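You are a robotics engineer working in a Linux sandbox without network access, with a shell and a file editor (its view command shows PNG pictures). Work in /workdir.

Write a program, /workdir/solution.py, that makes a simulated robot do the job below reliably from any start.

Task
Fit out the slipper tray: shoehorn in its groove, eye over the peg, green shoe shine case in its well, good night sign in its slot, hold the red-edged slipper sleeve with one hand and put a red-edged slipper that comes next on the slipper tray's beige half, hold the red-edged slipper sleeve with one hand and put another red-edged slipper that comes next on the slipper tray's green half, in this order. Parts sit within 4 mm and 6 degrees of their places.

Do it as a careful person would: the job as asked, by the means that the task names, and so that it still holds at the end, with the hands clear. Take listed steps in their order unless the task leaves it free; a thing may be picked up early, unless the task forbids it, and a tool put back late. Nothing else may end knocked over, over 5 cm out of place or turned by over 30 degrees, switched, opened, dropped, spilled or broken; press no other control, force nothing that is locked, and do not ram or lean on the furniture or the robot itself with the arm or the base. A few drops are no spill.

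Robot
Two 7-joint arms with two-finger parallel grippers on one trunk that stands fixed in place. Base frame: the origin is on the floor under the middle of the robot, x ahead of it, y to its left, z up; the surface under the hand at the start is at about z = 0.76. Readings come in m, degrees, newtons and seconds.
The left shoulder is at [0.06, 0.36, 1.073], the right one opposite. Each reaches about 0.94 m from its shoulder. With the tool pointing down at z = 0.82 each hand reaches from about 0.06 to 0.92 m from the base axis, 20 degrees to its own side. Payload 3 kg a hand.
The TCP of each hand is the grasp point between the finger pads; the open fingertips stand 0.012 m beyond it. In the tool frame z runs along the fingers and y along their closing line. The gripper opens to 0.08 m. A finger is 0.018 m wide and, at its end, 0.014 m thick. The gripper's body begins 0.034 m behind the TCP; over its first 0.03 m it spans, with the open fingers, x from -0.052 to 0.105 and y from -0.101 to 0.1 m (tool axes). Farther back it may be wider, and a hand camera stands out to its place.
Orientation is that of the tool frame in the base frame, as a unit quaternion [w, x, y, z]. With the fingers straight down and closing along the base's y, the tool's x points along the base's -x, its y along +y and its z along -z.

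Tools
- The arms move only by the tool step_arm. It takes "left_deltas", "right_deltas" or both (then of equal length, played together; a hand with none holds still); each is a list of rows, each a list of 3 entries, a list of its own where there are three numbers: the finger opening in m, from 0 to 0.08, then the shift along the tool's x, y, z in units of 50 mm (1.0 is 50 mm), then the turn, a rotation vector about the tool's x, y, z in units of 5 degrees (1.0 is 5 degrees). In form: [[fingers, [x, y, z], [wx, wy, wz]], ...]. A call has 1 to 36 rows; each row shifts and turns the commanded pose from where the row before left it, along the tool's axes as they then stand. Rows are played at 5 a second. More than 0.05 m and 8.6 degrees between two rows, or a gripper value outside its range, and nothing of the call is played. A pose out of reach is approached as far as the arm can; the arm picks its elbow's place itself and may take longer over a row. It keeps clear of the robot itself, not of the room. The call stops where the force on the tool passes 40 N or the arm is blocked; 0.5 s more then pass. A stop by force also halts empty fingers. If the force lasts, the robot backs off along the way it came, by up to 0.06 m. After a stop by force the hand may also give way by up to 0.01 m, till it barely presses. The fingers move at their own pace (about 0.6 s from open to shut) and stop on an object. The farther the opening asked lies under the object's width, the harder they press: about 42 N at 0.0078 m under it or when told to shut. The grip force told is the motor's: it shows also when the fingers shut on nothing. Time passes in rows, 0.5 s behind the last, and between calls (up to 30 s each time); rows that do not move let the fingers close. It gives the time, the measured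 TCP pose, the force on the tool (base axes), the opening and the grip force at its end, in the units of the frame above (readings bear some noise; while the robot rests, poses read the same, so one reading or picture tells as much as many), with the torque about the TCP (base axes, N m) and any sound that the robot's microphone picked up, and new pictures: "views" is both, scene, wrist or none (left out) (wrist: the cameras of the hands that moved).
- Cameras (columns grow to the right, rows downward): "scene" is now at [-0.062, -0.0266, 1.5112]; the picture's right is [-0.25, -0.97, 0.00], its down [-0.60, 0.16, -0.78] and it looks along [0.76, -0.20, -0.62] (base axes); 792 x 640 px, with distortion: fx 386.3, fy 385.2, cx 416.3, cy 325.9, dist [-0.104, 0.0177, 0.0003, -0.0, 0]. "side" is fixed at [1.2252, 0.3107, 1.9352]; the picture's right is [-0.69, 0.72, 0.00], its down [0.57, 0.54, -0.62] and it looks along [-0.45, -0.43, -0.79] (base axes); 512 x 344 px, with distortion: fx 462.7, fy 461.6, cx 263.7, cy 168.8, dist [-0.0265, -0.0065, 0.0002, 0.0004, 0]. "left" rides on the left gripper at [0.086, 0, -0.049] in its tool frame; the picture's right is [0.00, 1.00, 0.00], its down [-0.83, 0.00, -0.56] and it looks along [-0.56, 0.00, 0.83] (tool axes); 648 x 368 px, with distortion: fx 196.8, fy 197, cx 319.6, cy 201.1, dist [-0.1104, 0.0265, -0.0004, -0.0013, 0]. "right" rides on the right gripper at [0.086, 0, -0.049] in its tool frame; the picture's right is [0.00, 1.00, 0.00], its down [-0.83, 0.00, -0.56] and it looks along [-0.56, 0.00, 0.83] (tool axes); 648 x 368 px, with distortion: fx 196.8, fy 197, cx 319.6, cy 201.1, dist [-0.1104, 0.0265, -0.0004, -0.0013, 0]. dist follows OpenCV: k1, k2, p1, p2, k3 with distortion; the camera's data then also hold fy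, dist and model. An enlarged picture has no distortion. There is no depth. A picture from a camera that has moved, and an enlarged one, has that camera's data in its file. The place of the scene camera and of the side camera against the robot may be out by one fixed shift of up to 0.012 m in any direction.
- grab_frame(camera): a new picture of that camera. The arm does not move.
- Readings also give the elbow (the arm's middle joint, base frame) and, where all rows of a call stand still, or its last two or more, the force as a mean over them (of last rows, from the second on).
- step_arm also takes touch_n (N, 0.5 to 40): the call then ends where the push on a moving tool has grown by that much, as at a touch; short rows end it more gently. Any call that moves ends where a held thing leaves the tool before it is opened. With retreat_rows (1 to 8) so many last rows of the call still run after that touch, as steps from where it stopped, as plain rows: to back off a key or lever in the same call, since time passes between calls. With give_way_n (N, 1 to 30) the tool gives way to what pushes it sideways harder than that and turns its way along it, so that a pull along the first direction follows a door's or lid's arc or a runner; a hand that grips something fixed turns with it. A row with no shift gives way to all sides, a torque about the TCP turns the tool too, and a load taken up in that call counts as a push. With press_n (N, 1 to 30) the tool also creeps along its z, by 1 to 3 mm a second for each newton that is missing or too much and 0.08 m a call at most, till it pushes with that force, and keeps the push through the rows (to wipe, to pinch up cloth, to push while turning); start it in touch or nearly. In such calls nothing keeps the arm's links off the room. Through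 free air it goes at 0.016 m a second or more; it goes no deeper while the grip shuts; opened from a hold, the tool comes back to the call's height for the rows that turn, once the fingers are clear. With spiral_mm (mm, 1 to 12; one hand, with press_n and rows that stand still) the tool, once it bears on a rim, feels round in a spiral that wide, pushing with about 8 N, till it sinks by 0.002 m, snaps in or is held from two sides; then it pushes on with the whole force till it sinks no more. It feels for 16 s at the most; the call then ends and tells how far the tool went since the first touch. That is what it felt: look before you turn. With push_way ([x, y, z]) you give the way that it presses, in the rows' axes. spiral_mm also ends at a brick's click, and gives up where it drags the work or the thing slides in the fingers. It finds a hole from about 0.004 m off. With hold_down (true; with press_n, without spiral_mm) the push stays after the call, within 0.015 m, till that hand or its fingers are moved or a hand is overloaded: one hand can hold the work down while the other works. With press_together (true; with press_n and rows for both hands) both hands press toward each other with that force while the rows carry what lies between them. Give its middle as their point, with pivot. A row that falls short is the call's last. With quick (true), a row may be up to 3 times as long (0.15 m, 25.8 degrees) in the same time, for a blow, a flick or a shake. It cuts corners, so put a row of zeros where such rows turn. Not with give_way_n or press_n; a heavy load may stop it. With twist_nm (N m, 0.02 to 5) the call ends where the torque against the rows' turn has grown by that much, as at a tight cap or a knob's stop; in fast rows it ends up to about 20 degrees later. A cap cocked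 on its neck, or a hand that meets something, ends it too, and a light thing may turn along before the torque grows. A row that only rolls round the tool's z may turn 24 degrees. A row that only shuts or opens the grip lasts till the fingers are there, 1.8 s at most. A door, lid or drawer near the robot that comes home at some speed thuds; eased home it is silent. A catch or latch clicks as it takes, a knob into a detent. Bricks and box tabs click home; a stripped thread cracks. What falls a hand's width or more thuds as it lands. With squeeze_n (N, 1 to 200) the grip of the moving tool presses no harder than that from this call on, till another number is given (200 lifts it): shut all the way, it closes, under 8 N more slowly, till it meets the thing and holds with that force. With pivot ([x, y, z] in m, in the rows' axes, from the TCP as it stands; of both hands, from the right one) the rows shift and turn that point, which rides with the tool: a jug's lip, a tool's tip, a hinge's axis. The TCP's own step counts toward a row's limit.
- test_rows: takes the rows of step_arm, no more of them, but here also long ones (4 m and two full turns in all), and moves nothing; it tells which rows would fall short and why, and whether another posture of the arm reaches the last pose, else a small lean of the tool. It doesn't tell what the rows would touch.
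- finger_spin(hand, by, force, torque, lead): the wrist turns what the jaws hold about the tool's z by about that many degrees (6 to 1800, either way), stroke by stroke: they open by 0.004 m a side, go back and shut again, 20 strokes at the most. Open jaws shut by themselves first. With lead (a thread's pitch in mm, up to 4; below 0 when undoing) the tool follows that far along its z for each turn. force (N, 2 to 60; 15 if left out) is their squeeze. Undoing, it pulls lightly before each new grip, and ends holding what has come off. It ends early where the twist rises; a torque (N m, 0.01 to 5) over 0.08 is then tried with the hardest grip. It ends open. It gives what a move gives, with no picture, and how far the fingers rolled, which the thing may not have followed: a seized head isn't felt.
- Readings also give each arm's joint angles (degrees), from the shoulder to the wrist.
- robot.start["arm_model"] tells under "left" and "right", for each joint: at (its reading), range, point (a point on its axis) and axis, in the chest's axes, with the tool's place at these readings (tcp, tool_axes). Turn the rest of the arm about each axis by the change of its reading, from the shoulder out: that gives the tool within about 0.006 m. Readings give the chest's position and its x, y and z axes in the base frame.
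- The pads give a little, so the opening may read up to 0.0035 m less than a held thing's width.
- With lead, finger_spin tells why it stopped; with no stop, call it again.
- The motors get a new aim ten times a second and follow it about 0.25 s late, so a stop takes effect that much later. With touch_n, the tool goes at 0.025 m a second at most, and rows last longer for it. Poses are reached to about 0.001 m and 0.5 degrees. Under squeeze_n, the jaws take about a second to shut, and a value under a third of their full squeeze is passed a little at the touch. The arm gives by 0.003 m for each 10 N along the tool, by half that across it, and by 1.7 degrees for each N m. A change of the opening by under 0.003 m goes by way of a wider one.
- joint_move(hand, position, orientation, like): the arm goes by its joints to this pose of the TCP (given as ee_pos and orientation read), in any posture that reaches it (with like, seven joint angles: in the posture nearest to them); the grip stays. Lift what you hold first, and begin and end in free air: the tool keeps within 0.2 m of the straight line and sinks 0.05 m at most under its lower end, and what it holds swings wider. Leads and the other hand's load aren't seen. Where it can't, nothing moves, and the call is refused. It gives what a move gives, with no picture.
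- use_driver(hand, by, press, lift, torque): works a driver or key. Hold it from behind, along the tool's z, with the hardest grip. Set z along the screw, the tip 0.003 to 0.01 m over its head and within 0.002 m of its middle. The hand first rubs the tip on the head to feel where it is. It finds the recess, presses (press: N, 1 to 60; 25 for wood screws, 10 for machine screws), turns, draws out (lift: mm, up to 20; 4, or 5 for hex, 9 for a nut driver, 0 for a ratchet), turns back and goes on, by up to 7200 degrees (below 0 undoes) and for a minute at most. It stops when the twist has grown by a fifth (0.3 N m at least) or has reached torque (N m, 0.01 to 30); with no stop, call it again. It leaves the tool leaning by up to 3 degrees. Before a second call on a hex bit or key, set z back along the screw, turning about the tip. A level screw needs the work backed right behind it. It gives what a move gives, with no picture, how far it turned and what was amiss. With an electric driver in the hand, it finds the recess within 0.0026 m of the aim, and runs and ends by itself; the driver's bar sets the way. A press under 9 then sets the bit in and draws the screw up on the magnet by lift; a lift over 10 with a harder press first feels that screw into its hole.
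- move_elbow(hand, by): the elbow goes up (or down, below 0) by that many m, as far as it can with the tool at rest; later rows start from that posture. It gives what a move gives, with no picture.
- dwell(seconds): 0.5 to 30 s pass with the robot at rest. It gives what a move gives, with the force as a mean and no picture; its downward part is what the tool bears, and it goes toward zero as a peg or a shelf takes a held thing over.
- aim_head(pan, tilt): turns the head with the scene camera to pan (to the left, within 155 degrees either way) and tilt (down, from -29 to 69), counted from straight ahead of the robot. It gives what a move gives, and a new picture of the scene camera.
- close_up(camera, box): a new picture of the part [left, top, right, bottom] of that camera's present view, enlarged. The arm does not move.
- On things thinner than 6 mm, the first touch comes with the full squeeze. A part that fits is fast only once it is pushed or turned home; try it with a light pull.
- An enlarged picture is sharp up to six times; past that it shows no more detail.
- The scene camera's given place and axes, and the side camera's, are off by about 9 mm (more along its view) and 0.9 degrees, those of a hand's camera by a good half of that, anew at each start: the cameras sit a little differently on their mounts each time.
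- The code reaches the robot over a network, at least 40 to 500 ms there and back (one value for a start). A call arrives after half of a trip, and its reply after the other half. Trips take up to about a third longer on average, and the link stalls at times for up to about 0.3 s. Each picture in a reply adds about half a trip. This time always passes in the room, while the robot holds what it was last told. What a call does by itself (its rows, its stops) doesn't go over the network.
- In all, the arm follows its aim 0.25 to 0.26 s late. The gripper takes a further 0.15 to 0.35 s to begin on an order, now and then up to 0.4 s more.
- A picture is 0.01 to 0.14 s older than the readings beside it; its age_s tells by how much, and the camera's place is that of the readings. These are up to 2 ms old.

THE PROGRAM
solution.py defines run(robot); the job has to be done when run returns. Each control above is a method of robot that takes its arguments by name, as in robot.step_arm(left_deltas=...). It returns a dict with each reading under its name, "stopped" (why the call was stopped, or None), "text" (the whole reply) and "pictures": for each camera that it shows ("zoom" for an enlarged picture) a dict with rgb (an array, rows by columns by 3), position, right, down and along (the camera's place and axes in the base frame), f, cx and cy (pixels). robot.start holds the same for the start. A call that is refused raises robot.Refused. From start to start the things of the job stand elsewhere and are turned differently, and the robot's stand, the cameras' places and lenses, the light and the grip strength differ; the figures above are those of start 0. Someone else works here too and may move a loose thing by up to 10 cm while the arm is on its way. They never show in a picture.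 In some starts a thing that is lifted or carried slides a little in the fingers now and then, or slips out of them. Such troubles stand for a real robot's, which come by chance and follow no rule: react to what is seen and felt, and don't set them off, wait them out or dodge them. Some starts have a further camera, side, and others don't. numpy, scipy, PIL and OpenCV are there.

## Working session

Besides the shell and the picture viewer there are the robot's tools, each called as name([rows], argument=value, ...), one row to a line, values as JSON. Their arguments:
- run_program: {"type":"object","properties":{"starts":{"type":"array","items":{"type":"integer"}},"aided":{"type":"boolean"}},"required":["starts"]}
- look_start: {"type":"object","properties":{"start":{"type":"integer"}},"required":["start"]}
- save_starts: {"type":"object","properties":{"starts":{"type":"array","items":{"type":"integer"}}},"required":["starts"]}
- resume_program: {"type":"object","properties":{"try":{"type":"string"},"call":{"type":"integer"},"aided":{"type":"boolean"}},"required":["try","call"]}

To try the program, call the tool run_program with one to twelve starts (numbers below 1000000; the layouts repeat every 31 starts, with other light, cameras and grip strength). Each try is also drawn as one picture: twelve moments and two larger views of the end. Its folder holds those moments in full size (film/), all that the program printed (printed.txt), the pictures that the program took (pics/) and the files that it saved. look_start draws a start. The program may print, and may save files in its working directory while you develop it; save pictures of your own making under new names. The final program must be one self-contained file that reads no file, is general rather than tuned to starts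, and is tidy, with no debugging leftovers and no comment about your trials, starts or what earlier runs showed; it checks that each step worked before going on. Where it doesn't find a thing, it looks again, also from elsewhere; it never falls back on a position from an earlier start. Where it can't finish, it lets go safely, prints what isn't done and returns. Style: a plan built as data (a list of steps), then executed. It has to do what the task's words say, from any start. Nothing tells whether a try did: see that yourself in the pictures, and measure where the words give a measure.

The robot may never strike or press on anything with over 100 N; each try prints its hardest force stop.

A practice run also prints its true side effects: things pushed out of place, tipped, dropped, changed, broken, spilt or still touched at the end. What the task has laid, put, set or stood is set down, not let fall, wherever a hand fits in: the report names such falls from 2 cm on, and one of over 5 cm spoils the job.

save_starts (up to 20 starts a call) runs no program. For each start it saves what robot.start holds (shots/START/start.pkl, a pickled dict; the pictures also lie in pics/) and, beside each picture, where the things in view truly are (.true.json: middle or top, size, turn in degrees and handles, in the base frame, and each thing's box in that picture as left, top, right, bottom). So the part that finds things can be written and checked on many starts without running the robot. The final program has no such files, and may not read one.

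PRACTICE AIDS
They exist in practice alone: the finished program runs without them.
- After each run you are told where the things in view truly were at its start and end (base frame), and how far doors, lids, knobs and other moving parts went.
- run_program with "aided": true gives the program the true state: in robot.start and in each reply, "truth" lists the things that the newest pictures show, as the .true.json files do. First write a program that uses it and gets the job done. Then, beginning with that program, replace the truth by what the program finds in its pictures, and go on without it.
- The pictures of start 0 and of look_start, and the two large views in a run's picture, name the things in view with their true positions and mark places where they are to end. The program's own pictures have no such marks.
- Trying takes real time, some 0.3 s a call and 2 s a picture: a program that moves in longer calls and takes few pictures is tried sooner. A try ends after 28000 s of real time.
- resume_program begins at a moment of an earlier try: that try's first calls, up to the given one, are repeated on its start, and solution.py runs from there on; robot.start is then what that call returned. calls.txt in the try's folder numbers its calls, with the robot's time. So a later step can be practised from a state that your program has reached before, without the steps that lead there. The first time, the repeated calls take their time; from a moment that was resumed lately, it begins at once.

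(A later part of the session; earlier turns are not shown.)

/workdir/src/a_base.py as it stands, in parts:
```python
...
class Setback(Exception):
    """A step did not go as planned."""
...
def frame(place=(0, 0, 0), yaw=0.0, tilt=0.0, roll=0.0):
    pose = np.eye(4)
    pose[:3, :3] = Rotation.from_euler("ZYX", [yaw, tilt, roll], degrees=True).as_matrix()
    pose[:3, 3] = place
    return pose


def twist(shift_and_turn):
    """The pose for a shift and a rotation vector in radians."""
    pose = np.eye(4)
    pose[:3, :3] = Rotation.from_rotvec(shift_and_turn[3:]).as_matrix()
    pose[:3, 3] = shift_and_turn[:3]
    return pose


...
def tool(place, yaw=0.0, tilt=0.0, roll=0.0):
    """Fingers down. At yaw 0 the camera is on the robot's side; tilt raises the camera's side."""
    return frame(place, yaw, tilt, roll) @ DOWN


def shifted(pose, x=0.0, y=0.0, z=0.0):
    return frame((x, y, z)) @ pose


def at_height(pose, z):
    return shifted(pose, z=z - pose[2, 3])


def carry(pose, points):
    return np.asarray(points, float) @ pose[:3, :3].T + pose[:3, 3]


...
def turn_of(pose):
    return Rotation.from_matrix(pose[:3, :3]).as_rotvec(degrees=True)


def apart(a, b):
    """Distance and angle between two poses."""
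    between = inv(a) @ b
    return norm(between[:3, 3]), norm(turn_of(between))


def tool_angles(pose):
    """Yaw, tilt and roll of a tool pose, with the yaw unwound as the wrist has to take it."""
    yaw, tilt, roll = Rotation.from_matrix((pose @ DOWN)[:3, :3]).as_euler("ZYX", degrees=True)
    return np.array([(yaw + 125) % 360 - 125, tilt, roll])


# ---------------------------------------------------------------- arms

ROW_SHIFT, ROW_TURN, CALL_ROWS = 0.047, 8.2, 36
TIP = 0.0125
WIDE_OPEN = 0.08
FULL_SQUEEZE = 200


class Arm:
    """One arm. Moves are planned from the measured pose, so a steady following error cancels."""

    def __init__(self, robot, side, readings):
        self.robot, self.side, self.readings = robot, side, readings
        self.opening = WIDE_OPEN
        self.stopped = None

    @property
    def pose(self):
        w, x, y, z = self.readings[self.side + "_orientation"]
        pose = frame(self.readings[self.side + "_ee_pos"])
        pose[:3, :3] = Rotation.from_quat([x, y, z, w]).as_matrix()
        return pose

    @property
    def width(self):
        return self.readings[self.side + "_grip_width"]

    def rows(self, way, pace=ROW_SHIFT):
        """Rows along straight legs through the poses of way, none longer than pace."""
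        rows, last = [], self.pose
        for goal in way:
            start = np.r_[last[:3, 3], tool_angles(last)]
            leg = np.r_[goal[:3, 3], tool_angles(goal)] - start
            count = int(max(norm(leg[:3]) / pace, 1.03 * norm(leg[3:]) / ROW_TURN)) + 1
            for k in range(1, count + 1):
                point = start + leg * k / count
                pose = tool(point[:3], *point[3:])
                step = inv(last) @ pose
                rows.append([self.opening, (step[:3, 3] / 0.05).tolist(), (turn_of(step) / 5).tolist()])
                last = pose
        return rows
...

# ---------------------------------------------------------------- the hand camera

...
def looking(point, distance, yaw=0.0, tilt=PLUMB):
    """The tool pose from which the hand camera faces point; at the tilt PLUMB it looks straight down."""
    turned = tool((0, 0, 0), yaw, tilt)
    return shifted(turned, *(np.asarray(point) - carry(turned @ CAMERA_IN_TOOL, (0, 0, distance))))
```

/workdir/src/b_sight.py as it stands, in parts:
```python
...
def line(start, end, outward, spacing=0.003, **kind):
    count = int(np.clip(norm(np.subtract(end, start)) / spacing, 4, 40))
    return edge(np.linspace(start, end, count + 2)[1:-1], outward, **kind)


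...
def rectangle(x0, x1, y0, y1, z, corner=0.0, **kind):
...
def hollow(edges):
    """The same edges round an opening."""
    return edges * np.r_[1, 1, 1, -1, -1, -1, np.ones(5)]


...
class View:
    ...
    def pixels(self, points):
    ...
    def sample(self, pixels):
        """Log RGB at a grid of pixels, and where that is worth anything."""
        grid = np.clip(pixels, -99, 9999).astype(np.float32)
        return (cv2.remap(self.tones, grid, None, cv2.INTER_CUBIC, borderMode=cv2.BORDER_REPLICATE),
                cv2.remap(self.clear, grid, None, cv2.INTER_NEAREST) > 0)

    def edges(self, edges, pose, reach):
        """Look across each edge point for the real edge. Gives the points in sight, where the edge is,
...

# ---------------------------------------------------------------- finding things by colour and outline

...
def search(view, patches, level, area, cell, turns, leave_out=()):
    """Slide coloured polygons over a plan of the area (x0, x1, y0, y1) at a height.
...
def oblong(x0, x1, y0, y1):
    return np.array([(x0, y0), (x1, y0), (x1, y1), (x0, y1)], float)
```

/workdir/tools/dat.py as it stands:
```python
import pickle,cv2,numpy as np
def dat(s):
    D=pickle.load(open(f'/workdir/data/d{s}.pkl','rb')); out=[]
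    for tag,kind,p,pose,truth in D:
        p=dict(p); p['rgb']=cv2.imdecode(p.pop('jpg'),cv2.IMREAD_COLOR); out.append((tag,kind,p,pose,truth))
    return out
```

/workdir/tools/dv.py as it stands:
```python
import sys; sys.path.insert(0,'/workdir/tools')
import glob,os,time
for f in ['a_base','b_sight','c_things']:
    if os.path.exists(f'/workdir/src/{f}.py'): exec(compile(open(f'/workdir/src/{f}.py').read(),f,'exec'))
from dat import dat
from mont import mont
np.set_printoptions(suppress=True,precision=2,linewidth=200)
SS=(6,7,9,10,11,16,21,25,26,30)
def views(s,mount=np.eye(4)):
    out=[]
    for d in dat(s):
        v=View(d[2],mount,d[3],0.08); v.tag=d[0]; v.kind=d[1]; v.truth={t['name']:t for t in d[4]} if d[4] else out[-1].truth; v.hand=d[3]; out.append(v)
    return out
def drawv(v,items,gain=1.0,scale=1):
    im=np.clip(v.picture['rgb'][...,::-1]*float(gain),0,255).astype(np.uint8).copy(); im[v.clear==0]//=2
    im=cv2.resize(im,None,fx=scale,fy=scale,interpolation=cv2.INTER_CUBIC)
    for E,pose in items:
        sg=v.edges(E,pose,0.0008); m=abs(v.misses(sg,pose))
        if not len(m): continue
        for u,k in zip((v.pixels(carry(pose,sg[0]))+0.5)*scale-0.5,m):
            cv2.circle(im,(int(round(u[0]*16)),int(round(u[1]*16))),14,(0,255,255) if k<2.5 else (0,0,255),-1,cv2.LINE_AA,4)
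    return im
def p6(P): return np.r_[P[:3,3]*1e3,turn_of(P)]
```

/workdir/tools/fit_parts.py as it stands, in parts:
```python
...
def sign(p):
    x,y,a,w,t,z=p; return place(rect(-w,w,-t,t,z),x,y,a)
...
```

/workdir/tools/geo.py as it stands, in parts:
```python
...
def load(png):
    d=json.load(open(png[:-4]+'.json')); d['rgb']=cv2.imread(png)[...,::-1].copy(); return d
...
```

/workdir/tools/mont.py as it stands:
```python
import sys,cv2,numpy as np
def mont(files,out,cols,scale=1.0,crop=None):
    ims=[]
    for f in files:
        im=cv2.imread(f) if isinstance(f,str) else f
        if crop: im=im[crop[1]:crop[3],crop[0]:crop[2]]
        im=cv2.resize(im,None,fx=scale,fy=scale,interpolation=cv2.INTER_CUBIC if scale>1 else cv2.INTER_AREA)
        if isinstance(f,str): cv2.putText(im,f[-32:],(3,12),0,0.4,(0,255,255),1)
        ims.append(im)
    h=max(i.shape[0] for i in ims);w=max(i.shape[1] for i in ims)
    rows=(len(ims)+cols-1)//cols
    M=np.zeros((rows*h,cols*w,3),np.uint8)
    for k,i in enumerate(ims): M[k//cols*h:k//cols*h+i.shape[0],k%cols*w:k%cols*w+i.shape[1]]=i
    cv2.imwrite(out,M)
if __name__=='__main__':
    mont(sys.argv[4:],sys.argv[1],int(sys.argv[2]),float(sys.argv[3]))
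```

View /workdir/view/a.png

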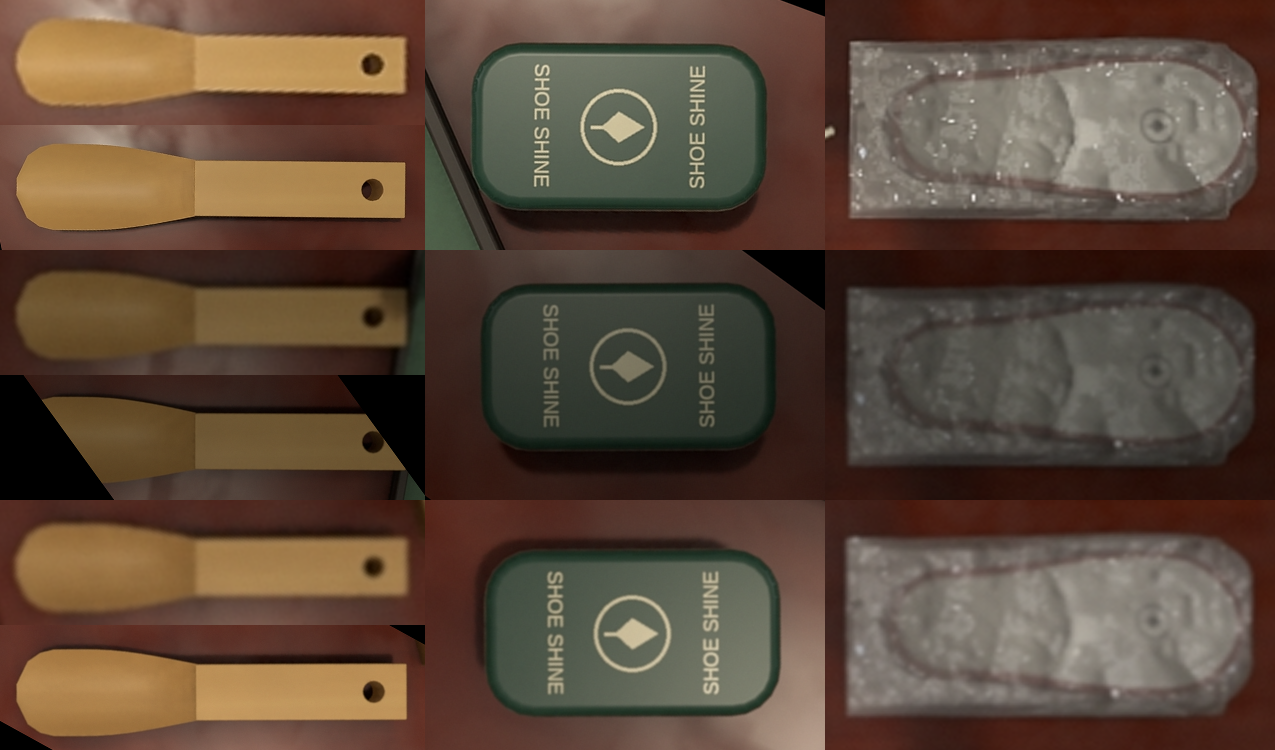

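```bash
cd /workdir; python3 - <<'E'
import re
s=open('src/a_base.py').read()
a=s.index("# ---------------------------------------------------------------- arms"); b=s.index("# ---------------------------------------------------------------- the hand camera")
s=s[:a]+'''# ---------------------------------------------------------------- arms

ROW_SHIFT, ROW_TURN, CALL_ROWS = 0.047, 8.2, 36
TIP = 0.0125
WIDE_OPEN = 0.08
SHOULDERS = {"left": (0.06, 0.36, 1.073), "right": (0.06, -0.36, 1.073)}
WRIST_BEHIND, WRIST_ASIDE, ARM_LENGTH = 0.207, 0.088, 0.719


def between(start, goal, pace=ROW_SHIFT):
    """Tool poses along the straight leg from start to goal, none farther apart than pace."""
    first = np.r_[start[:3, 3], tool_angles(start)]
    leg = np.r_[goal[:3, 3], tool_angles(goal)] - first
    count = int(max(norm(leg[:3]) / pace, (np.hypot(*leg[3:5]) + abs(leg[5])) / ROW_TURN)) + 1
    return [tool(point[:3], *point[3:]) for point in np.linspace(first, first + leg, count + 1)[1:]]


class Arm:
    """One arm and its latest readings."""

    def __init__(self, robot, side, readings):
        self.robot, self.side, self.readings = robot, side, readings
        self.opening = WIDE_OPEN

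    @property
    def pose(self):
        w, x, y, z = self.readings[self.side + "_orientation"]
        pose = frame(self.readings[self.side + "_ee_pos"])
        pose[:3, :3] = Rotation.from_quat([x, y, z, w]).as_matrix()
        return pose

    @property
    def width(self):
        return self.readings[self.side + "_grip_width"]

    def spare_reach(self, pose):
        """How much farther the arm could stretch with the tool at pose."""
        wrist = pose[:3, 3] - WRIST_BEHIND * pose[:3, 2] - SHOULDERS[self.side]
        return ARM_LENGTH - np.hypot(norm(np.cross(wrist, pose[:3, 2])) - WRIST_ASIDE, wrist @ pose[:3, 2])

    def track(self, way, pace=ROW_SHIFT):
        poses = [self.pose]
        for goal in way:
            poses += between(poses[-1], goal, pace)
        return poses

    def rows(self, track):
        steps = [inv(a) @ b for a, b in zip(track, track[1:])]
        return [[self.opening, (step[:3, 3] / 0.05).tolist(), (turn_of(step) / 5).tolist()] for step in steps]

    def still(self, count):
        return [[self.opening, [0, 0, 0], [0, 0, 0]]] * count

    def play(self, rows, **options):
        """Play rows. Gives the reason why they were stopped, or None."""
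        for first in range(0, len(rows), CALL_ROWS):
            reply = self.robot.step_arm(**{self.side + "_deltas": rows[first:first + CALL_ROWS]}, **options)
            self.readings.update(reply)
            if reply["stopped"]:
                return reply["stopped"]
        return None

    def can(self, *way):
        """Whether the joints allow the way."""
        track = self.track(way)
        stride = (len(track) - 1) // (CALL_ROWS - 1) + 1
        rows = self.rows(track[:-1:stride] + track[-1:])
        return "every row is in reach" in self.robot.test_rows(**{self.side + "_deltas": rows})["text"]

    def move(self, *way, pace=ROW_SHIFT, rest=0, **options):
        track = self.track(way, pace)
        for first in range(0, len(track) - 1, CALL_ROWS - rest):
            piece = track[first:first + CALL_ROWS - rest + 1]
            stopped = self.play(self.rows(piece) + self.still(rest), **options)
            distance, angle = apart(self.pose, piece[-1])
            if stopped or distance > 0.008 or angle > 4:
                raise Setback(f"the {self.side} arm did not arrive: {stopped or 'out of reach'}")

    def nudge(self, x=0.0, y=0.0, z=0.0, pace=ROW_SHIFT, **options):
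        self.move(shifted(self.pose, x, y, z), pace=pace, **options)

    def trim(self, goal, point=(0, 0, 0), within=0.0004):
        """Shift, without turning, till that point of the tool is over its place in goal."""
        for _ in range(4):
            miss = carry(goal, point) - carry(self.pose, point)
            if norm(miss[:2]) < within and abs(miss[2]) < 2 * within:
                return
            self.nudge(*miss)

    def feel(self, depth, force=3.0, pace=0.002):
        """Creep down by depth. True if the tool met something on the way."""
        return bool(self.play(self.rows(self.track([shifted(self.pose, z=-depth)], pace)), touch_n=force))

    def press(self, force, *way, pace=0.008, rest=0):
        """Follow way while pressing straight down."""
        downward = (-self.pose[2, :3]).tolist()
        return self.play(self.rows(self.track(way, pace)) + self.still(rest), press_n=force, push_way=downward)

    def grip(self, opening, rows=1, **options):
        self.opening = opening
        self.play(self.still(rows), **options)


'''+s[b:]
s=s.replace('''    between = inv(a) @ b
    return norm(between[:3, 3]), norm(turn_of(between))''','''    step = inv(a) @ b
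    return norm(step[:3, 3]), norm(turn_of(step))''')
open('src/a_base.py','w').write(s)
E
cat > src/c_things.py <<'E'


# ---------------------------------------------------------------- the things

@dataclass(eq=False)
class Thing:
    """Looks and bulk of a thing, in its own frame, whose origin lies on its underside."""
    name: str
    patches: list
    level: float
    turns: range
    edges: np.ndarray
    solids: list
    stands_on: float = 0.0
    cell: float = 0.002

    def points(self, pose):
        """Points all over the thing's bulk."""
        grids = [[np.linspace(a, b, int((b - a) / 0.012) + 2) for a, b in solid] for solid in self.solids]
        return carry(pose, np.vstack([box(*grid) for grid in grids]))

    def corners(self, pose):
        return [carry(pose, box(*solid)) for solid in self.solids]


@dataclass(eq=False)
class Part(Thing):
    """A thing with a seat in the tray. A grip is a tool pose in the part's frame and the width that it spans."""
    seat: np.ndarray = None
    entry: float = 0.0
    rim: float = 0.0
    keen_point: tuple = (0, 0, 0)
    grips: tuple = ()
    spare_grips: tuple = ()
    two_way: bool = False


MAT, BAR, BLOCK, PEG = 0.0055, 0.020, 0.017, 0.0297
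RINGS = np.vstack([arc((x, 0, 0.0062), 0.024, stripe=0.001) for x in (-0.066, 0.066)])
TRAY = Thing(
    "slipper tray", [("green", oblong(-0.131, 0, -0.152, 0.152)), ("beige", oblong(0, 0.131, -0.152, 0.152))],
    MAT, range(0, 360, 6),
    np.vstack([RINGS,
               line((-0.1345, 0.152, BAR), (0.1345, 0.152, BAR), (0, -1, 0), contrast=(0, -1, 0), hides_wall=True),
               line((-0.1345, 0.2038, BAR), (0.1345, 0.2038, BAR), (0, 1, 0), contrast=(-1, 1, 0.3)),
               line((-0.1308, -0.15, 0.0057), (-0.1308, 0.15, 0.0057), (-1, 0, 0)),
               line((0.1308, -0.15, 0.0057), (0.1308, 0.15, 0.0057), (1, 0, 0)),
               hollow(rectangle(-0.1238, -0.0613, 0.1595, 0.1963, BAR)),
               hollow(rectangle(-0.0463, 0.1224, 0.1585, 0.1972, BAR)),
               hollow(rectangle(0.1406, 0.1478, -0.036, 0.036, BLOCK)),
               arc((0.104, 0.1778, PEG), 0.0016, count=12, contrast=(1, 0.5, -0.5))]),
    [((-0.136, 0.136), (-0.157, 0.152), (0, 0.009)), ((-0.135, 0.135), (0.152, 0.204), (0, BAR))], cell=0.004)

HORN_SIDE = np.array([(0.013, 0.011), (-0.07, 0.011), (-0.1, 0.0165), (-0.128, 0.017), (-0.14, 0.008)])
HORN = Part(
    "shoehorn", [("wood", np.vstack([HORN_SIDE, HORN_SIDE[::-1] * (1, -1)]) + (0.063, 0))], 0.013, range(0, 360, 5),
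    np.vstack([rectangle(-0.0697, 0.0129, -0.011, 0.011, 0.016, contrast=(0, 1, 0), hides_wall=True)[:-7],
               hollow(arc((0, 0, 0.016), 0.00425, count=24))]),
    [((-0.07, 0.013), (-0.011, 0.011), (0, 0.016)), ((-0.14, -0.07), (-0.0175, 0.0175), (0, 0.016))])
E
python3 - <<'E'
import sys
exec(open('/workdir/tools/dv.py').read())
R=Arm(None,'right',{})
for ty in (-0.15,-0.2,-0.25,-0.3):
  for d in (0.03,0.044):
    T=frame((0.826-d,ty-0.025,0.76))
    print(ty,d,'sign',[round(R.spare_reach(T@tool((0.1442,0,0.043+0.02),180,t))*1e3) for t in (25,30,35,40,45,50)],[round(R.spare_reach(T@tool((0.1442,0,0.043),180,t))*1e3) for t in (25,30,35,40,45,50)],'horn',[round(R.spare_reach(T@tool((0.104-0.055,0.178,0.036),180,t))*1e3) for t in (10,15,20,25,30)])
for p,d,y,t in (((0.68,-0.2,0.76),0.38,0,22),((0.68,-0.2,0.76),0.40,0,20),((0.62,0.05,0.76),0.36,20,15),((0.66,-0.45,0.76),0.38,0,22)):
    P=looking(p,d,y,t); print(P[:3,3],R.spare_reach(P))
E
grep -o '"\?right_orientation[^]]*]' runs/019_start9/*.txt | head -3; python3 -c "
import pickle;print(pickle.load(open('data/d9.pkl','rb'))[3][3])"; ls runs/019_start9; head -5 runs/019_start9/calls.txt
```

```text
-0.15 0.03 sign [-21, -11, -3, 3, 7, 10] [-24, -15, -7, -1, 3, 5] horn [-31, -18, -7, 4, 13]
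-0.15 0.044 sign [-8, 2, 10, 16, 21, 23] [-11, -1, 6, 12, 16, 18] horn [-19, -6, 6, 16, 25]
-0.2 0.03 sign [-12, -2, 6, 13, 17, 19] [-15, -5, 2, 8, 12, 13] horn [-11, 2, 14, 25, 34]
-0.2 0.044 sign [2, 12, 20, 26, 30, 32] [-1, 8, 16, 22, 25, 27] horn [2, 15, 27, 37, 46]
-0.25 0.03 sign [-5, 5, 13, 19, 23, 25] [-8, 1, 9, 15, 18, 19] horn [7, 20, 32, 43, 52]
-0.25 0.044 sign [9, 19, 27, 33, 37, 38] [5, 15, 23, 28, 31, 33] horn [20, 33, 45, 56, 65]
-0.3 0.03 sign [-2, 8, 17, 23, 27, 28] [-5, 5, 13, 18, 21, 23] horn [21, 35, 48, 58, 67]
-0.3 0.044 sign [12, 22, 30, 36, 40, 42] [9, 19, 26, 32, 35, 36] horn [35, 49, 61, 71, 80]
[ 0.66 -0.2   1.05] 0.07078089815400523
[ 0.65 -0.2   1.07] 0.08574582810771958
[0.57 0.03 1.03] 0.07942711494031995
[ 0.64 -0.45  1.05] 0.10107463982288023
[[ 0.83179411  0.00232008  0.55507943  0.7655    ]
 [-0.00232008 -0.999968    0.00765627 -0.3235    ]
 [ 0.55507943 -0.00765627 -0.83176211  0.8754    ]
 [ 0.          0.          0.          1.        ]]
calls.txt
film
film.png
log.txt
pics
printed.txt
shots.pkl
solution.py
1 2.8 s step_arm
2 3.1 s grab_frame
3 5.5 s step_arm
4 5.8 s grab_frame
5 9.3 s step_arm
```

```bash
cd /workdir; python3 - <<'E'
s=open('src/c_things.py').read()
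s=s[:s.index("HORN_SIDE =")]+'''# The shoehorn's origin is under its eye, with the blade toward -x.
HORN_SIDE = np.array([(0.013, 0.011), (-0.07, 0.011), (-0.1, 0.0165), (-0.128, 0.017), (-0.14, 0.008)])
HORN = Part(
    "shoehorn", [("wood", np.vstack([HORN_SIDE, HORN_SIDE[::-1] * (1, -1)]))], 0.013, range(0, 360, 5),
    np.vstack([line((-0.0697, y, 0.016), (0.0129, y, 0.016), (0, np.sign(y), 0), hides_wall=True) for y in (-0.011, 0.011)]
              + [line((0.0129, -0.011, 0.016), (0.0129, 0.011, 0.016), (1, 0, 0), 0.0015, hides_wall=True),
                 hollow(arc((0, 0, 0.016), 0.00425, count=24))]),
    [((-0.07, 0.013), (-0.011, 0.011), (0, 0.016)), ((-0.14, -0.07), (-0.0175, 0.0175), (0, 0.016))],
    seat=frame((0.104, 0.1778, 0.012)), entry=PEG, rim=BAR, keen_point=(-0.02, 0, 0),
    grips=[(tool((x, 0, 0.0195), 180, 25), 0.022) for x in (-0.054, -0.042)],
    spare_grips=[(tool((x, 0, 0.017), yaw, 0, roll), 0.022)
                 for roll in (0, 8, -8) for x in (-0.056, -0.04) for yaw in (0, 180)])

CASE = Part(
    "shoe shine case", [("green", oblong(-0.029, 0.029, -0.016, 0.016))], 0.024, range(0, 180, 6),
    np.vstack([arc((0, 0, 0.026), 0.0074, stripe=0.00045),
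               rectangle(-0.0298, 0.0298, -0.0168, 0.0168, 0.0245, 0.01, contrast=GREENER, hides_wall=True)]),
    [((-0.03, 0.03), (-0.017, 0.017), (0, 0.026))],
    seat=frame((-0.0925, 0.1779, 0.005)), entry=BAR, rim=BAR, two_way=True,
    grips=[(tool((0, 0, 0.0245 + 0.0001 * abs(tilt)), yaw, tilt), width) for tilt in (0, 12, -12, 24)
           for yaw, width in ((180, 0.034), (0, 0.034), (90, 0.06), (-90, 0.06))])

# The sign's faces look along x. It is found by its holder, and stands in that.
SIGN = Part(
    "good night sign", [("wood", oblong(-0.018, 0.018, -0.042, 0.042))], 0.010, range(0, 180, 5),
    rectangle(-0.0025, 0.0025, -0.035, 0.035, 0.055, spacing=0.002),
    [((-0.0025, 0.0025), (-0.035, 0.035), (0, 0.055))], stands_on=0.0048,
    seat=frame((0.1442, 0, 0.005)), entry=BLOCK, rim=BLOCK, two_way=True,
    grips=[(tool((0, 0, 0.04), 180, 40), 0.07)])

HOLDER = Thing(
    "sign holder", SIGN.patches, 0.015, SIGN.turns, rectangle(-0.018, 0.018, -0.042, 0.042, 0.015, hides_wall=True),
    [((-0.018, 0.018), (-0.042, 0.042), (0, 0.015))])

# The sleeve's origin is at its mouth, and x runs into it.
SLEEVE = Thing(
    "slipper sleeve", [("pale", oblong(0, 0.318, -0.071, 0.071))], 0.008, range(0, 360, 5),
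    np.vstack([line((0, -0.065, 0.006), (0, 0.065, 0.006), (-1, 0, 0), 0.005, contrast=LESS_RED)]
              + [line((0.005, y, 0.004), (0.26, y, 0.004), (0, np.sign(y), 0), 0.008, contrast=LESS_RED)
                 for y in (-0.072, 0.072)]),
    [((0, 0.318), (-0.073, 0.073), (0, 0.023))], cell=0.004)
'''
open('src/c_things.py','w').write(s)
E
cat > tools/t5.py <<'E'
exec(open('/workdir/tools/dv.py').read())
import pickle
M=pickle.load(open('data/mounts.pkl','rb'))
def true(T,th):
    n={'shoehorn':'shoehorn','shoe shine case':'shoe shine case','good night sign':'good night sign','sign holder':'sign holder','slipper sleeve':'red-edged slipper sleeve'}[th.name]
    if n not in T: return None
    t=T[n]; P=frame(np.r_[t['centre'][:2],0.76+th.stands_on],t.get('yaw',0)+90)
    return P@frame((0.0635,0,0)) if th is HORN else P@frame((-0.154,0,0)) if th is SLEEVE else P
out=[]
for th in (HORN,CASE,HOLDER,SLEEVE):
  print(th.name)
  for s in SS:
    V=views(s,M[s]); T=V[6].truth["slipper tray's green half"]; TP=frame(np.array(T['top'])-[0,0,.005],T['yaw']+90)@frame((.066,0,0))
    r=[]
    for v in (V[0],V[6],V[10]):
        t0=time.time(); lo=[] if v is V[0] and 0 else TRAY.corners(TP if v is not V[0] else frame((0.826,TP[1,3],0.76)))
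        res=search(v,th.patches,0.76+th.level,(0.38,0.9,-0.65,0.45),th.cell,th.turns,lo); sc,P=res[0]; P=at_height(P,0.76)
        G=true(v.truth,th)
        if G is None: continue
        e0=p6(inv(G)@P)[[0,1,5]]
        P,sh=fit([v],th.edges,P,(0.008,0.004,0.002)); e=p6(inv(G)@P)[[0,1,5]]
        far=[a for a,Q in res if norm(Q[:2,3]-res[0][1][:2,3])>0.04]
        r.append('%.2f/%.2f sh %.2f %s'%(sc,far[0] if far else 0,sh,np.round(e,0)))
    print(s,' | '.join(r),round(time.time()-t0,2))
E
python3 tools/t5.py
```

```text
shoehorn
6 0.91/0.77 sh 1.00 [1. 2. 0.] | 0.89/0.78 sh 0.94 [1. 2. 0.] | 0.92/0.79 sh 0.98 [1. 2. 0.] 0.4
7 0.88/0.75 sh 1.00 [-1.  2.  0.] | 0.87/0.78 sh 1.00 [-1.  2.  0.] | 0.88/0.76 sh 1.00 [-1.  2.  0.] 0.4
9 0.86/0.71 sh 1.00 [-0. -2. -1.] | 0.90/0.74 sh 1.00 [-1. -2. -1.] | 0.88/0.74 sh 1.00 [-1. -1. -1.] 0.41
10 0.87/0.74 sh 0.98 [-2.  1.  0.] | 0.86/0.73 sh 0.97 [-2.  0.  0.] | 0.91/0.75 sh 0.98 [-2.  0.  0.] 0.4
11 0.76/0.63 sh 1.00 [-1. -2. -0.] | 0.76/0.60 sh 0.93 [-1. -2. -0.] | 0.88/0.67 sh 0.92 [-1. -2. -0.] 0.39
16 0.87/0.74 sh 1.00 [0. 1. 0.] | 0.88/0.76 sh 0.98 [-0.  1.  0.] | 0.89/0.77 sh 1.00 [0. 1. 0.] 0.38
21 0.89/0.80 sh 1.00 [1. 2. 1.] | 0.87/0.81 sh 0.97 [1. 1. 1.] | 0.85/0.85 sh 0.38 [-123.   -2. -172.] 0.39
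25 0.84/0.68 sh 1.00 [-0. -2.  0.] | 0.89/0.75 sh 0.88 [-0. -2.  0.] | 0.89/0.75 sh 0.92 [-0. -2.  0.] 0.4
26 0.89/0.76 sh 1.00 [-2.  2.  1.] | 0.87/0.77 sh 1.00 [-2.  3.  1.] | 0.87/0.79 sh 1.00 [-1.  3.  1.] 0.39
30 0.87/0.80 sh 0.97 [ 2. -1. -0.] | 0.86/0.81 sh 1.00 [ 2. -1.  0.] | 0.40/0.38 sh 0.00 [-119.   -5. -176.] 0.38
shoe shine case
6 0.75/0.00 sh 0.49 [ -1.  -0. 180.] | 0.69/0.00 sh 0.93 [  -1.    1. -180.] | 0.64/0.00 sh 0.91 [  -1.    1. -180.] 0.24
7 0.87/0.00 sh 0.45 [  10.    1. -178.] | 0.86/0.00 sh 0.92 [   1.   -1. -178.] | 0.73/0.00 sh 1.00 [  1.  -1. 180.] 0.25
9 0.44/0.00 sh 0.79 [-0. -1. -0.] | 0.71/0.00 sh 0.97 [-1. -1. -0.] | 0.64/0.00 sh 0.99 [-1. -0.  0.] 0.24
10 0.74/0.00 sh 0.62 [  0.   2. 179.] | 0.85/0.00 sh 0.85 [   1.    2. -179.] | 0.70/0.00 sh 1.00 [   0.    2. -180.] 0.24
11 0.79/0.00 sh 0.44 [-8.  1.  1.] | 0.88/0.00 sh 0.53 [-7.  2.  1.] | 0.70/0.00 sh 0.87 [0. 1. 1.] 0.25
16 0.74/0.00 sh 0.74 [ 1. -0.  2.] | 0.66/0.00 sh 0.97 [ 1. -0.  1.] | 0.67/0.00 sh 1.00 [ 1. -1.  0.] 0.25
21 0.52/0.00 sh 0.63 [   1.    1. -180.] | 0.59/0.00 sh 0.84 [  2.   1. 180.] | 0.57/0.00 sh 0.91 [  1.   1. 179.] 0.25
25 0.31/0.00 sh 0.45 [  0.  -1. 179.] | 0.55/0.00 sh 0.45 [   2.   -1. -180.] | 0.57/0.00 sh 0.84 [  2.  -2. 179.] 0.26
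26 0.66/0.00 sh 0.86 [ -0.  -1. 180.] | 0.69/0.00 sh 1.00 [ -1.  -1. 179.] | 0.68/0.00 sh 0.90 [  -1.   -1. -179.] 0.26
30 0.64/0.00 sh 0.54 [-1.  1.  1.] | 0.66/0.00 sh 0.86 [-1.  1.  0.] | 0.57/0.00 sh 0.99 [-1.  1.  0.] 0.26
sign holder
6 0.71/0.70 sh 0.62 [-132.  -80.  164.] | 0.71/0.59 sh 0.52 [-123.  -79.  166.] | 0.70/0.41 sh 0.42 [-123.  -79.  166.] 0.19
7 0.74/0.70 sh 0.84 [-1. -5. -0.] | 0.74/0.70 sh 0.84 [-1.  4. -0.] | 0.69/0.38 sh 0.46 [-119. -121.  168.] 0.19
9 0.72/0.47 sh 0.76 [-147. -109.    3.] | 0.73/0.57 sh 0.68 [-144. -115.    3.] | 0.70/0.00 sh 0.44 [-144. -113.    4.] 0.19
10 0.72/0.63 sh 0.62 [-116.   13.  -28.] | 0.72/0.69 sh 0.59 [-117.    9.  -27.] | 0.70/0.42 sh 0.38 [-117.   10.  -28.] 0.22
11 0.73/0.64 sh 0.87 [-149. -130.   75.] | 0.73/0.68 sh 0.58 [-152. -133.   79.] | 0.70/0.46 sh 0.48 [-151. -130.   76.] 0.2
16 0.74/0.60 sh 0.74 [-104. -207.  131.] | 0.74/0.60 sh 0.79 [-103. -206.  130.] | 0.72/0.33 sh 0.72 [-101. -204.  131.] 0.19
21 0.75/0.61 sh 0.62 [-88.  71. 134.] | 0.75/0.61 sh 0.56 [-90.  60. 138.] | 0.76/0.40 sh 0.38 [-91.  58. 136.] 0.19
25 0.71/0.52 sh 0.63 [-155.  -27.   84.] | 0.70/0.51 sh 0.60 [-137.  -27.   69.] | 0.71/0.44 sh 0.74 [-135.  -29.   71.] 0.19
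26 0.72/0.70 sh 0.62 [-153.  -46.  156.] | 0.72/0.69 sh 0.56 [-153.  -46.  156.] | 0.70/0.28 sh 0.46 [-153.  -49.  154.] 0.2
30 0.70/0.70 sh 1.00 [-1. -0.  0.] | 0.70/0.58 sh 0.50 [-92.  49. 136.] | 0.55/0.49 sh 1.00 [-139.    3.  133.] 0.17
slipper sleeve
6 0.94/0.93 sh 1.00 [-3.  0. -0.] | 0.90/0.89 sh 1.00 [-3. -0. -0.] | 0.35/0.35 sh 0.93 [-419. -173. -177.] 0.24
7 0.93/0.93 sh 0.93 [-4.  1. -0.] | 0.89/0.89 sh 0.92 [-4.  0. -0.] | 0.29/0.29 sh 0.22 [-243. -147. -174.] 0.28
9 0.94/0.94 sh 0.68 [322.  -4. 180.] | 0.94/0.94 sh 0.58 [315.  -4. 180.] | 0.50/0.32 sh 0.95 [-420. -174. -177.] 0.24
10 0.93/0.93 sh 0.75 [ 321.   -0. -180.] | 0.93/0.93 sh 1.00 [-5. -2.  0.] | 0.23/0.22 sh 0.54 [-212. -176. -180.] 0.25
11 0.94/0.93 sh 0.80 [ 319.    1. -180.] | 0.94/0.93 sh 0.99 [-5.  0. -0.] | 0.49/0.48 sh 0.25 [-138.  165.   82.] 0.28
16 0.93/0.93 sh 1.00 [-3. -1. -0.] | 0.89/0.88 sh 0.63 [318.  -1. 180.] | 0.44/0.42 sh 0.89 [-419. -176. -177.] 0.24
21 0.94/0.94 sh 0.78 [ 321.    0. -180.] | 0.94/0.93 sh 0.98 [-5. -1.  0.] | 0.38/0.35 sh 0.93 [-420. -176. -177.] 0.23
25 0.94/0.93 sh 0.84 [ 317.    1. -180.] | 0.94/0.94 sh 0.95 [-6. -1. -0.] | 0.65/0.39 sh 0.97 [-421. -174. -176.] 0.24
26 0.93/0.93 sh 0.76 [ 322.    3. -180.] | 0.93/0.93 sh 1.00 [-4.  2.  0.] | 0.45/0.42 sh 0.95 [-420. -174. -176.] 0.25
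30 0.92/0.92 sh 0.58 [314.   1. 180.] | 0.93/0.93 sh 1.00 [-4.  1.  0.] | 0.41/0.38 sh 0.94 [-420. -172. -177.] 0.24
```

```bash
cd /workdir; cat > tools/t6.py <<'E'
exec(open('/workdir/tools/dv.py').read())
import pickle
M=pickle.load(open('data/mounts.pkl','rb'))
acc=[]
for s in SS:
    V=views(s,M[s]); v=V[6]; t=v.truth['red-edged slipper sleeve']; P=frame(np.r_[t['centre'][:2],0.76],90)@frame((-0.154,0,0))
    P,sh=fit([v],SLEEVE.edges,P,(0.008,0.004,0.002))
    x,y=np.meshgrid(np.arange(-0.02,0.34,0.0005),np.arange(0.09,-0.09,-0.0005))
    tn,c=v.sample(v.pixels(carry(P,np.stack([x,y,0*x+0.011],-1)))); acc.append(tn[...,0]-tn[...,1])
    sl=[t for t in dat(s)[6][4] if t['name']=='red-edged slipper']
    print(s,[np.round(carry(inv(P),a['corners'])[[0,3,1]]*1e3).astype(int).tolist() for a in sl])
A=np.median(acc,0); im=np.clip(A*500,0,255).astype(np.uint8); cv2.imwrite('view/a.png',np.hstack([im,np.clip(acc[4]*500,0,255).astype(np.uint8)]))
for xx in (0.04,0.045,0.05,0.06,0.075,0.1,0.13,0.16,0.19,0.22,0.25,0.27,0.29,0.30):
    col=A[:,int((xx+0.02)/0.0005)]; yy=y[:,0]; a=(yy>0.005)&(yy<0.064); b=(yy<-0.005)&(yy>-0.064)
    print(xx,round(yy[a][col[a].argmax()],4),round(yy[b][col[b].argmax()],4),col[a].max().round(2),col[180].round(2))
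row=A[175:185].mean(0); print(x[0,50:160][row[50:160].argmax()],x[0,600:672][row[600:672].argmax()])
E
python3 tools/t6.py; ls runs/018_start14/pics runs/017_start14/pics | head -50
```

```text
6 [[[45, -33, 10], [44, 33, 8], [291, -39, 1]], [[43, -33, 1], [43, 33, 1], [289, -39, -11]]]
7 [[[45, -33, 10], [45, 33, 8], [291, -40, 3]], [[44, -33, 1], [44, 33, 1], [290, -40, -9]]]
9 [[[43, -30, 1], [43, 36, 1], [289, -36, -8]], [[45, -30, 10], [44, 36, 8], [291, -36, 4]]]
10 [[[46, -32, 1], [46, 34, 1], [291, -39, -11]], [[47, -32, 9], [47, 34, 7], [293, -39, 1]]]
11 [[[45, -33, 1], [45, 33, 1], [291, -40, -11]], [[47, -33, 9], [47, 33, 7], [293, -40, 1]]]
16 [[[43, -32, 1], [43, 34, 1], [289, -39, -9]], [[45, -32, 10], [44, 34, 8], [291, -39, 3]]]
21 [[[47, -32, 9], [47, 34, 7], [293, -40, 1]], [[45, -32, 1], [46, 34, 1], [291, -40, -11]]]
25 [[[46, -32, 0], [46, 34, 0], [292, -39, -13]], [[48, -32, 9], [48, 34, 7], [294, -39, -1]]]
26 [[[46, -35, 10], [46, 31, 8], [292, -43, 4]], [[44, -35, 1], [44, 31, 1], [290, -43, -8]]]
30 [[[45, -34, 10], [45, 32, 8], [291, -41, 3]], [[44, -34, 1], [44, 32, 1], [289, -41, -9]]]
0.04 0.064 -0.0185 0.13 0.06
0.045 0.03 -0.026 0.17 0.05
0.05 0.0335 -0.03 0.16 0.04
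0.06 0.039 -0.036 0.18 0.05
0.075 0.041 -0.0385 0.17 0.04
0.1 0.042 -0.0405 0.17 0.05
0.13 0.045 -0.043 0.16 0.03
0.16 0.049 -0.048 0.17 0.04
0.19 0.0535 -0.0515 0.15 0.03
0.22 0.054 -0.0545 0.14 0.04
0.25 0.0515 -0.0525 0.17 0.03
0.27 0.064 -0.0455 0.26 0.03
0.29 0.064 -0.0605 0.76 0.09
0.3 0.064 -0.0605 0.76 0.17
0.033500000000000044 0.3100000000000003
runs/017_start14/pics:
050_scene.json
050_scene.png
051_zoom.json
051_zoom.png
061_zoom.json
061_zoom.png
067_zoom.json
067_zoom.png
077_zoom.json
077_zoom.png
083_zoom.json
083_zoom.png
093_zoom.json
093_zoom.png
099_zoom.json
099_zoom.png
109_zoom.json
109_zoom.png
115_zoom.json
115_zoom.png
124_zoom.json
124_zoom.png
130_zoom.json
130_zoom.png
140_zoom.json
140_zoom.png

runs/018_start14/pics:
147_scene.json
147_scene.png
148_zoom.json
148_zoom.png
158_zoom.json
158_zoom.png
161_zoom.json
161_zoom.png
165_zoom.json
165_zoom.png
174_zoom.json
174_zoom.png
180_zoom.json
180_zoom.png
189_zoom.json
189_zoom.png
194_zoom.json
194_zoom.png
203_zoom.json
203_zoom.png
209_zoom.json
```

View /workdir/view/a.png

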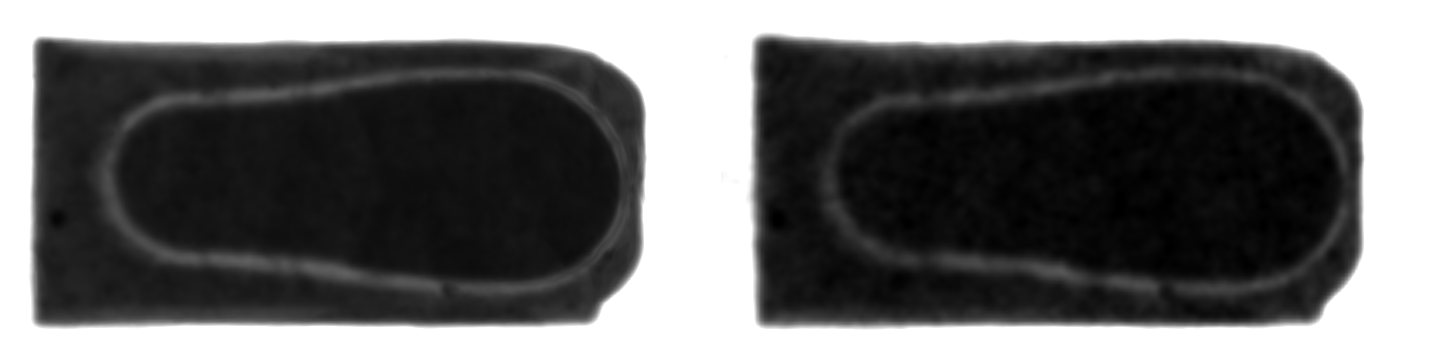

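```bash
cd /workdir; python3 - <<'E'
s=open('src/b_sight.py').read()
a=s.index("FLAT = "); b=s.index("# ---------------------------------------------------------------- finding things")
s=s[:a]+'''def tamed(misses, limit):
    """Misses whose squares add up to a Cauchy loss, so that stray edges count for little."""
    return np.sign(misses) * limit * np.sqrt(np.log1p((misses / limit) ** 2))


FLAT = (0.02, 0.02, 0.0001, 0.001, 0.001, 0.2)
FREE = (0.02, 0.02, 0.003, 0.03, 0.05, 0.2)


def fit(views, edges, pose, reaches, slack=FLAT):
    """Move pose, within slack, till the edges lie on those in the pictures.
    Gives the pose and the share of the edges in sight that agree with it."""
    change = np.zeros(6)
    for reach in reaches:
        sightings = [view.edges(edges, pose @ twist(change * slack), reach) for view in views]

        def misses(trial):
            return np.concatenate([v.misses(s, pose @ twist(trial * slack)) for v, s in zip(views, sightings)])

        limit = max(1.2, reach / 0.001)
        change = least_squares(lambda c: np.r_[0.5 * tamed(misses(c), limit), c], change, max_nfev=25).x
    agree = abs(misses(change)) < 2.5
    return pose @ twist(change * slack), agree.mean() if len(agree) >= 16 else 0.0


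'''+s[b:]
open('src/b_sight.py','w').write(s)
E
python3 tools/t6.py | tail -17;  python3 tools/mont.py view/b.png 4 0.55 runs/018_start14/pics/{148,158,161,165,174,180,189,194,203,209}_zoom.png $(ls runs/018_start14/pics/*zoom.png | tail -2)
```

```text
26 [[[45, -35, 12], [46, 31, 10], [291, -44, 17]], [[44, -35, 3], [45, 31, 3], [290, -44, 5]]]
30 [[[45, -34, 12], [45, 32, 10], [291, -42, 17]], [[44, -34, 3], [44, 32, 3], [290, -42, 5]]]
0.04 0.064 -0.018 0.13 0.07
0.045 0.0285 -0.025 0.16 0.04
0.05 0.0325 -0.0295 0.16 0.04
0.06 0.0385 -0.0355 0.17 0.05
0.075 0.0415 -0.039 0.16 0.04
0.1 0.0425 -0.04 0.17 0.04
0.13 0.0455 -0.0425 0.16 0.03
0.16 0.0495 -0.047 0.15 0.04
0.19 0.054 -0.0515 0.13 0.03
0.22 0.0555 -0.054 0.14 0.04
0.25 0.057 -0.056 0.12 0.03
0.27 0.0535 -0.0515 0.14 0.03
0.29 0.0435 -0.044 0.15 0.03
0.3 0.064 -0.0635 0.2 0.03
0.034500000000000045 0.3150000000000003
```

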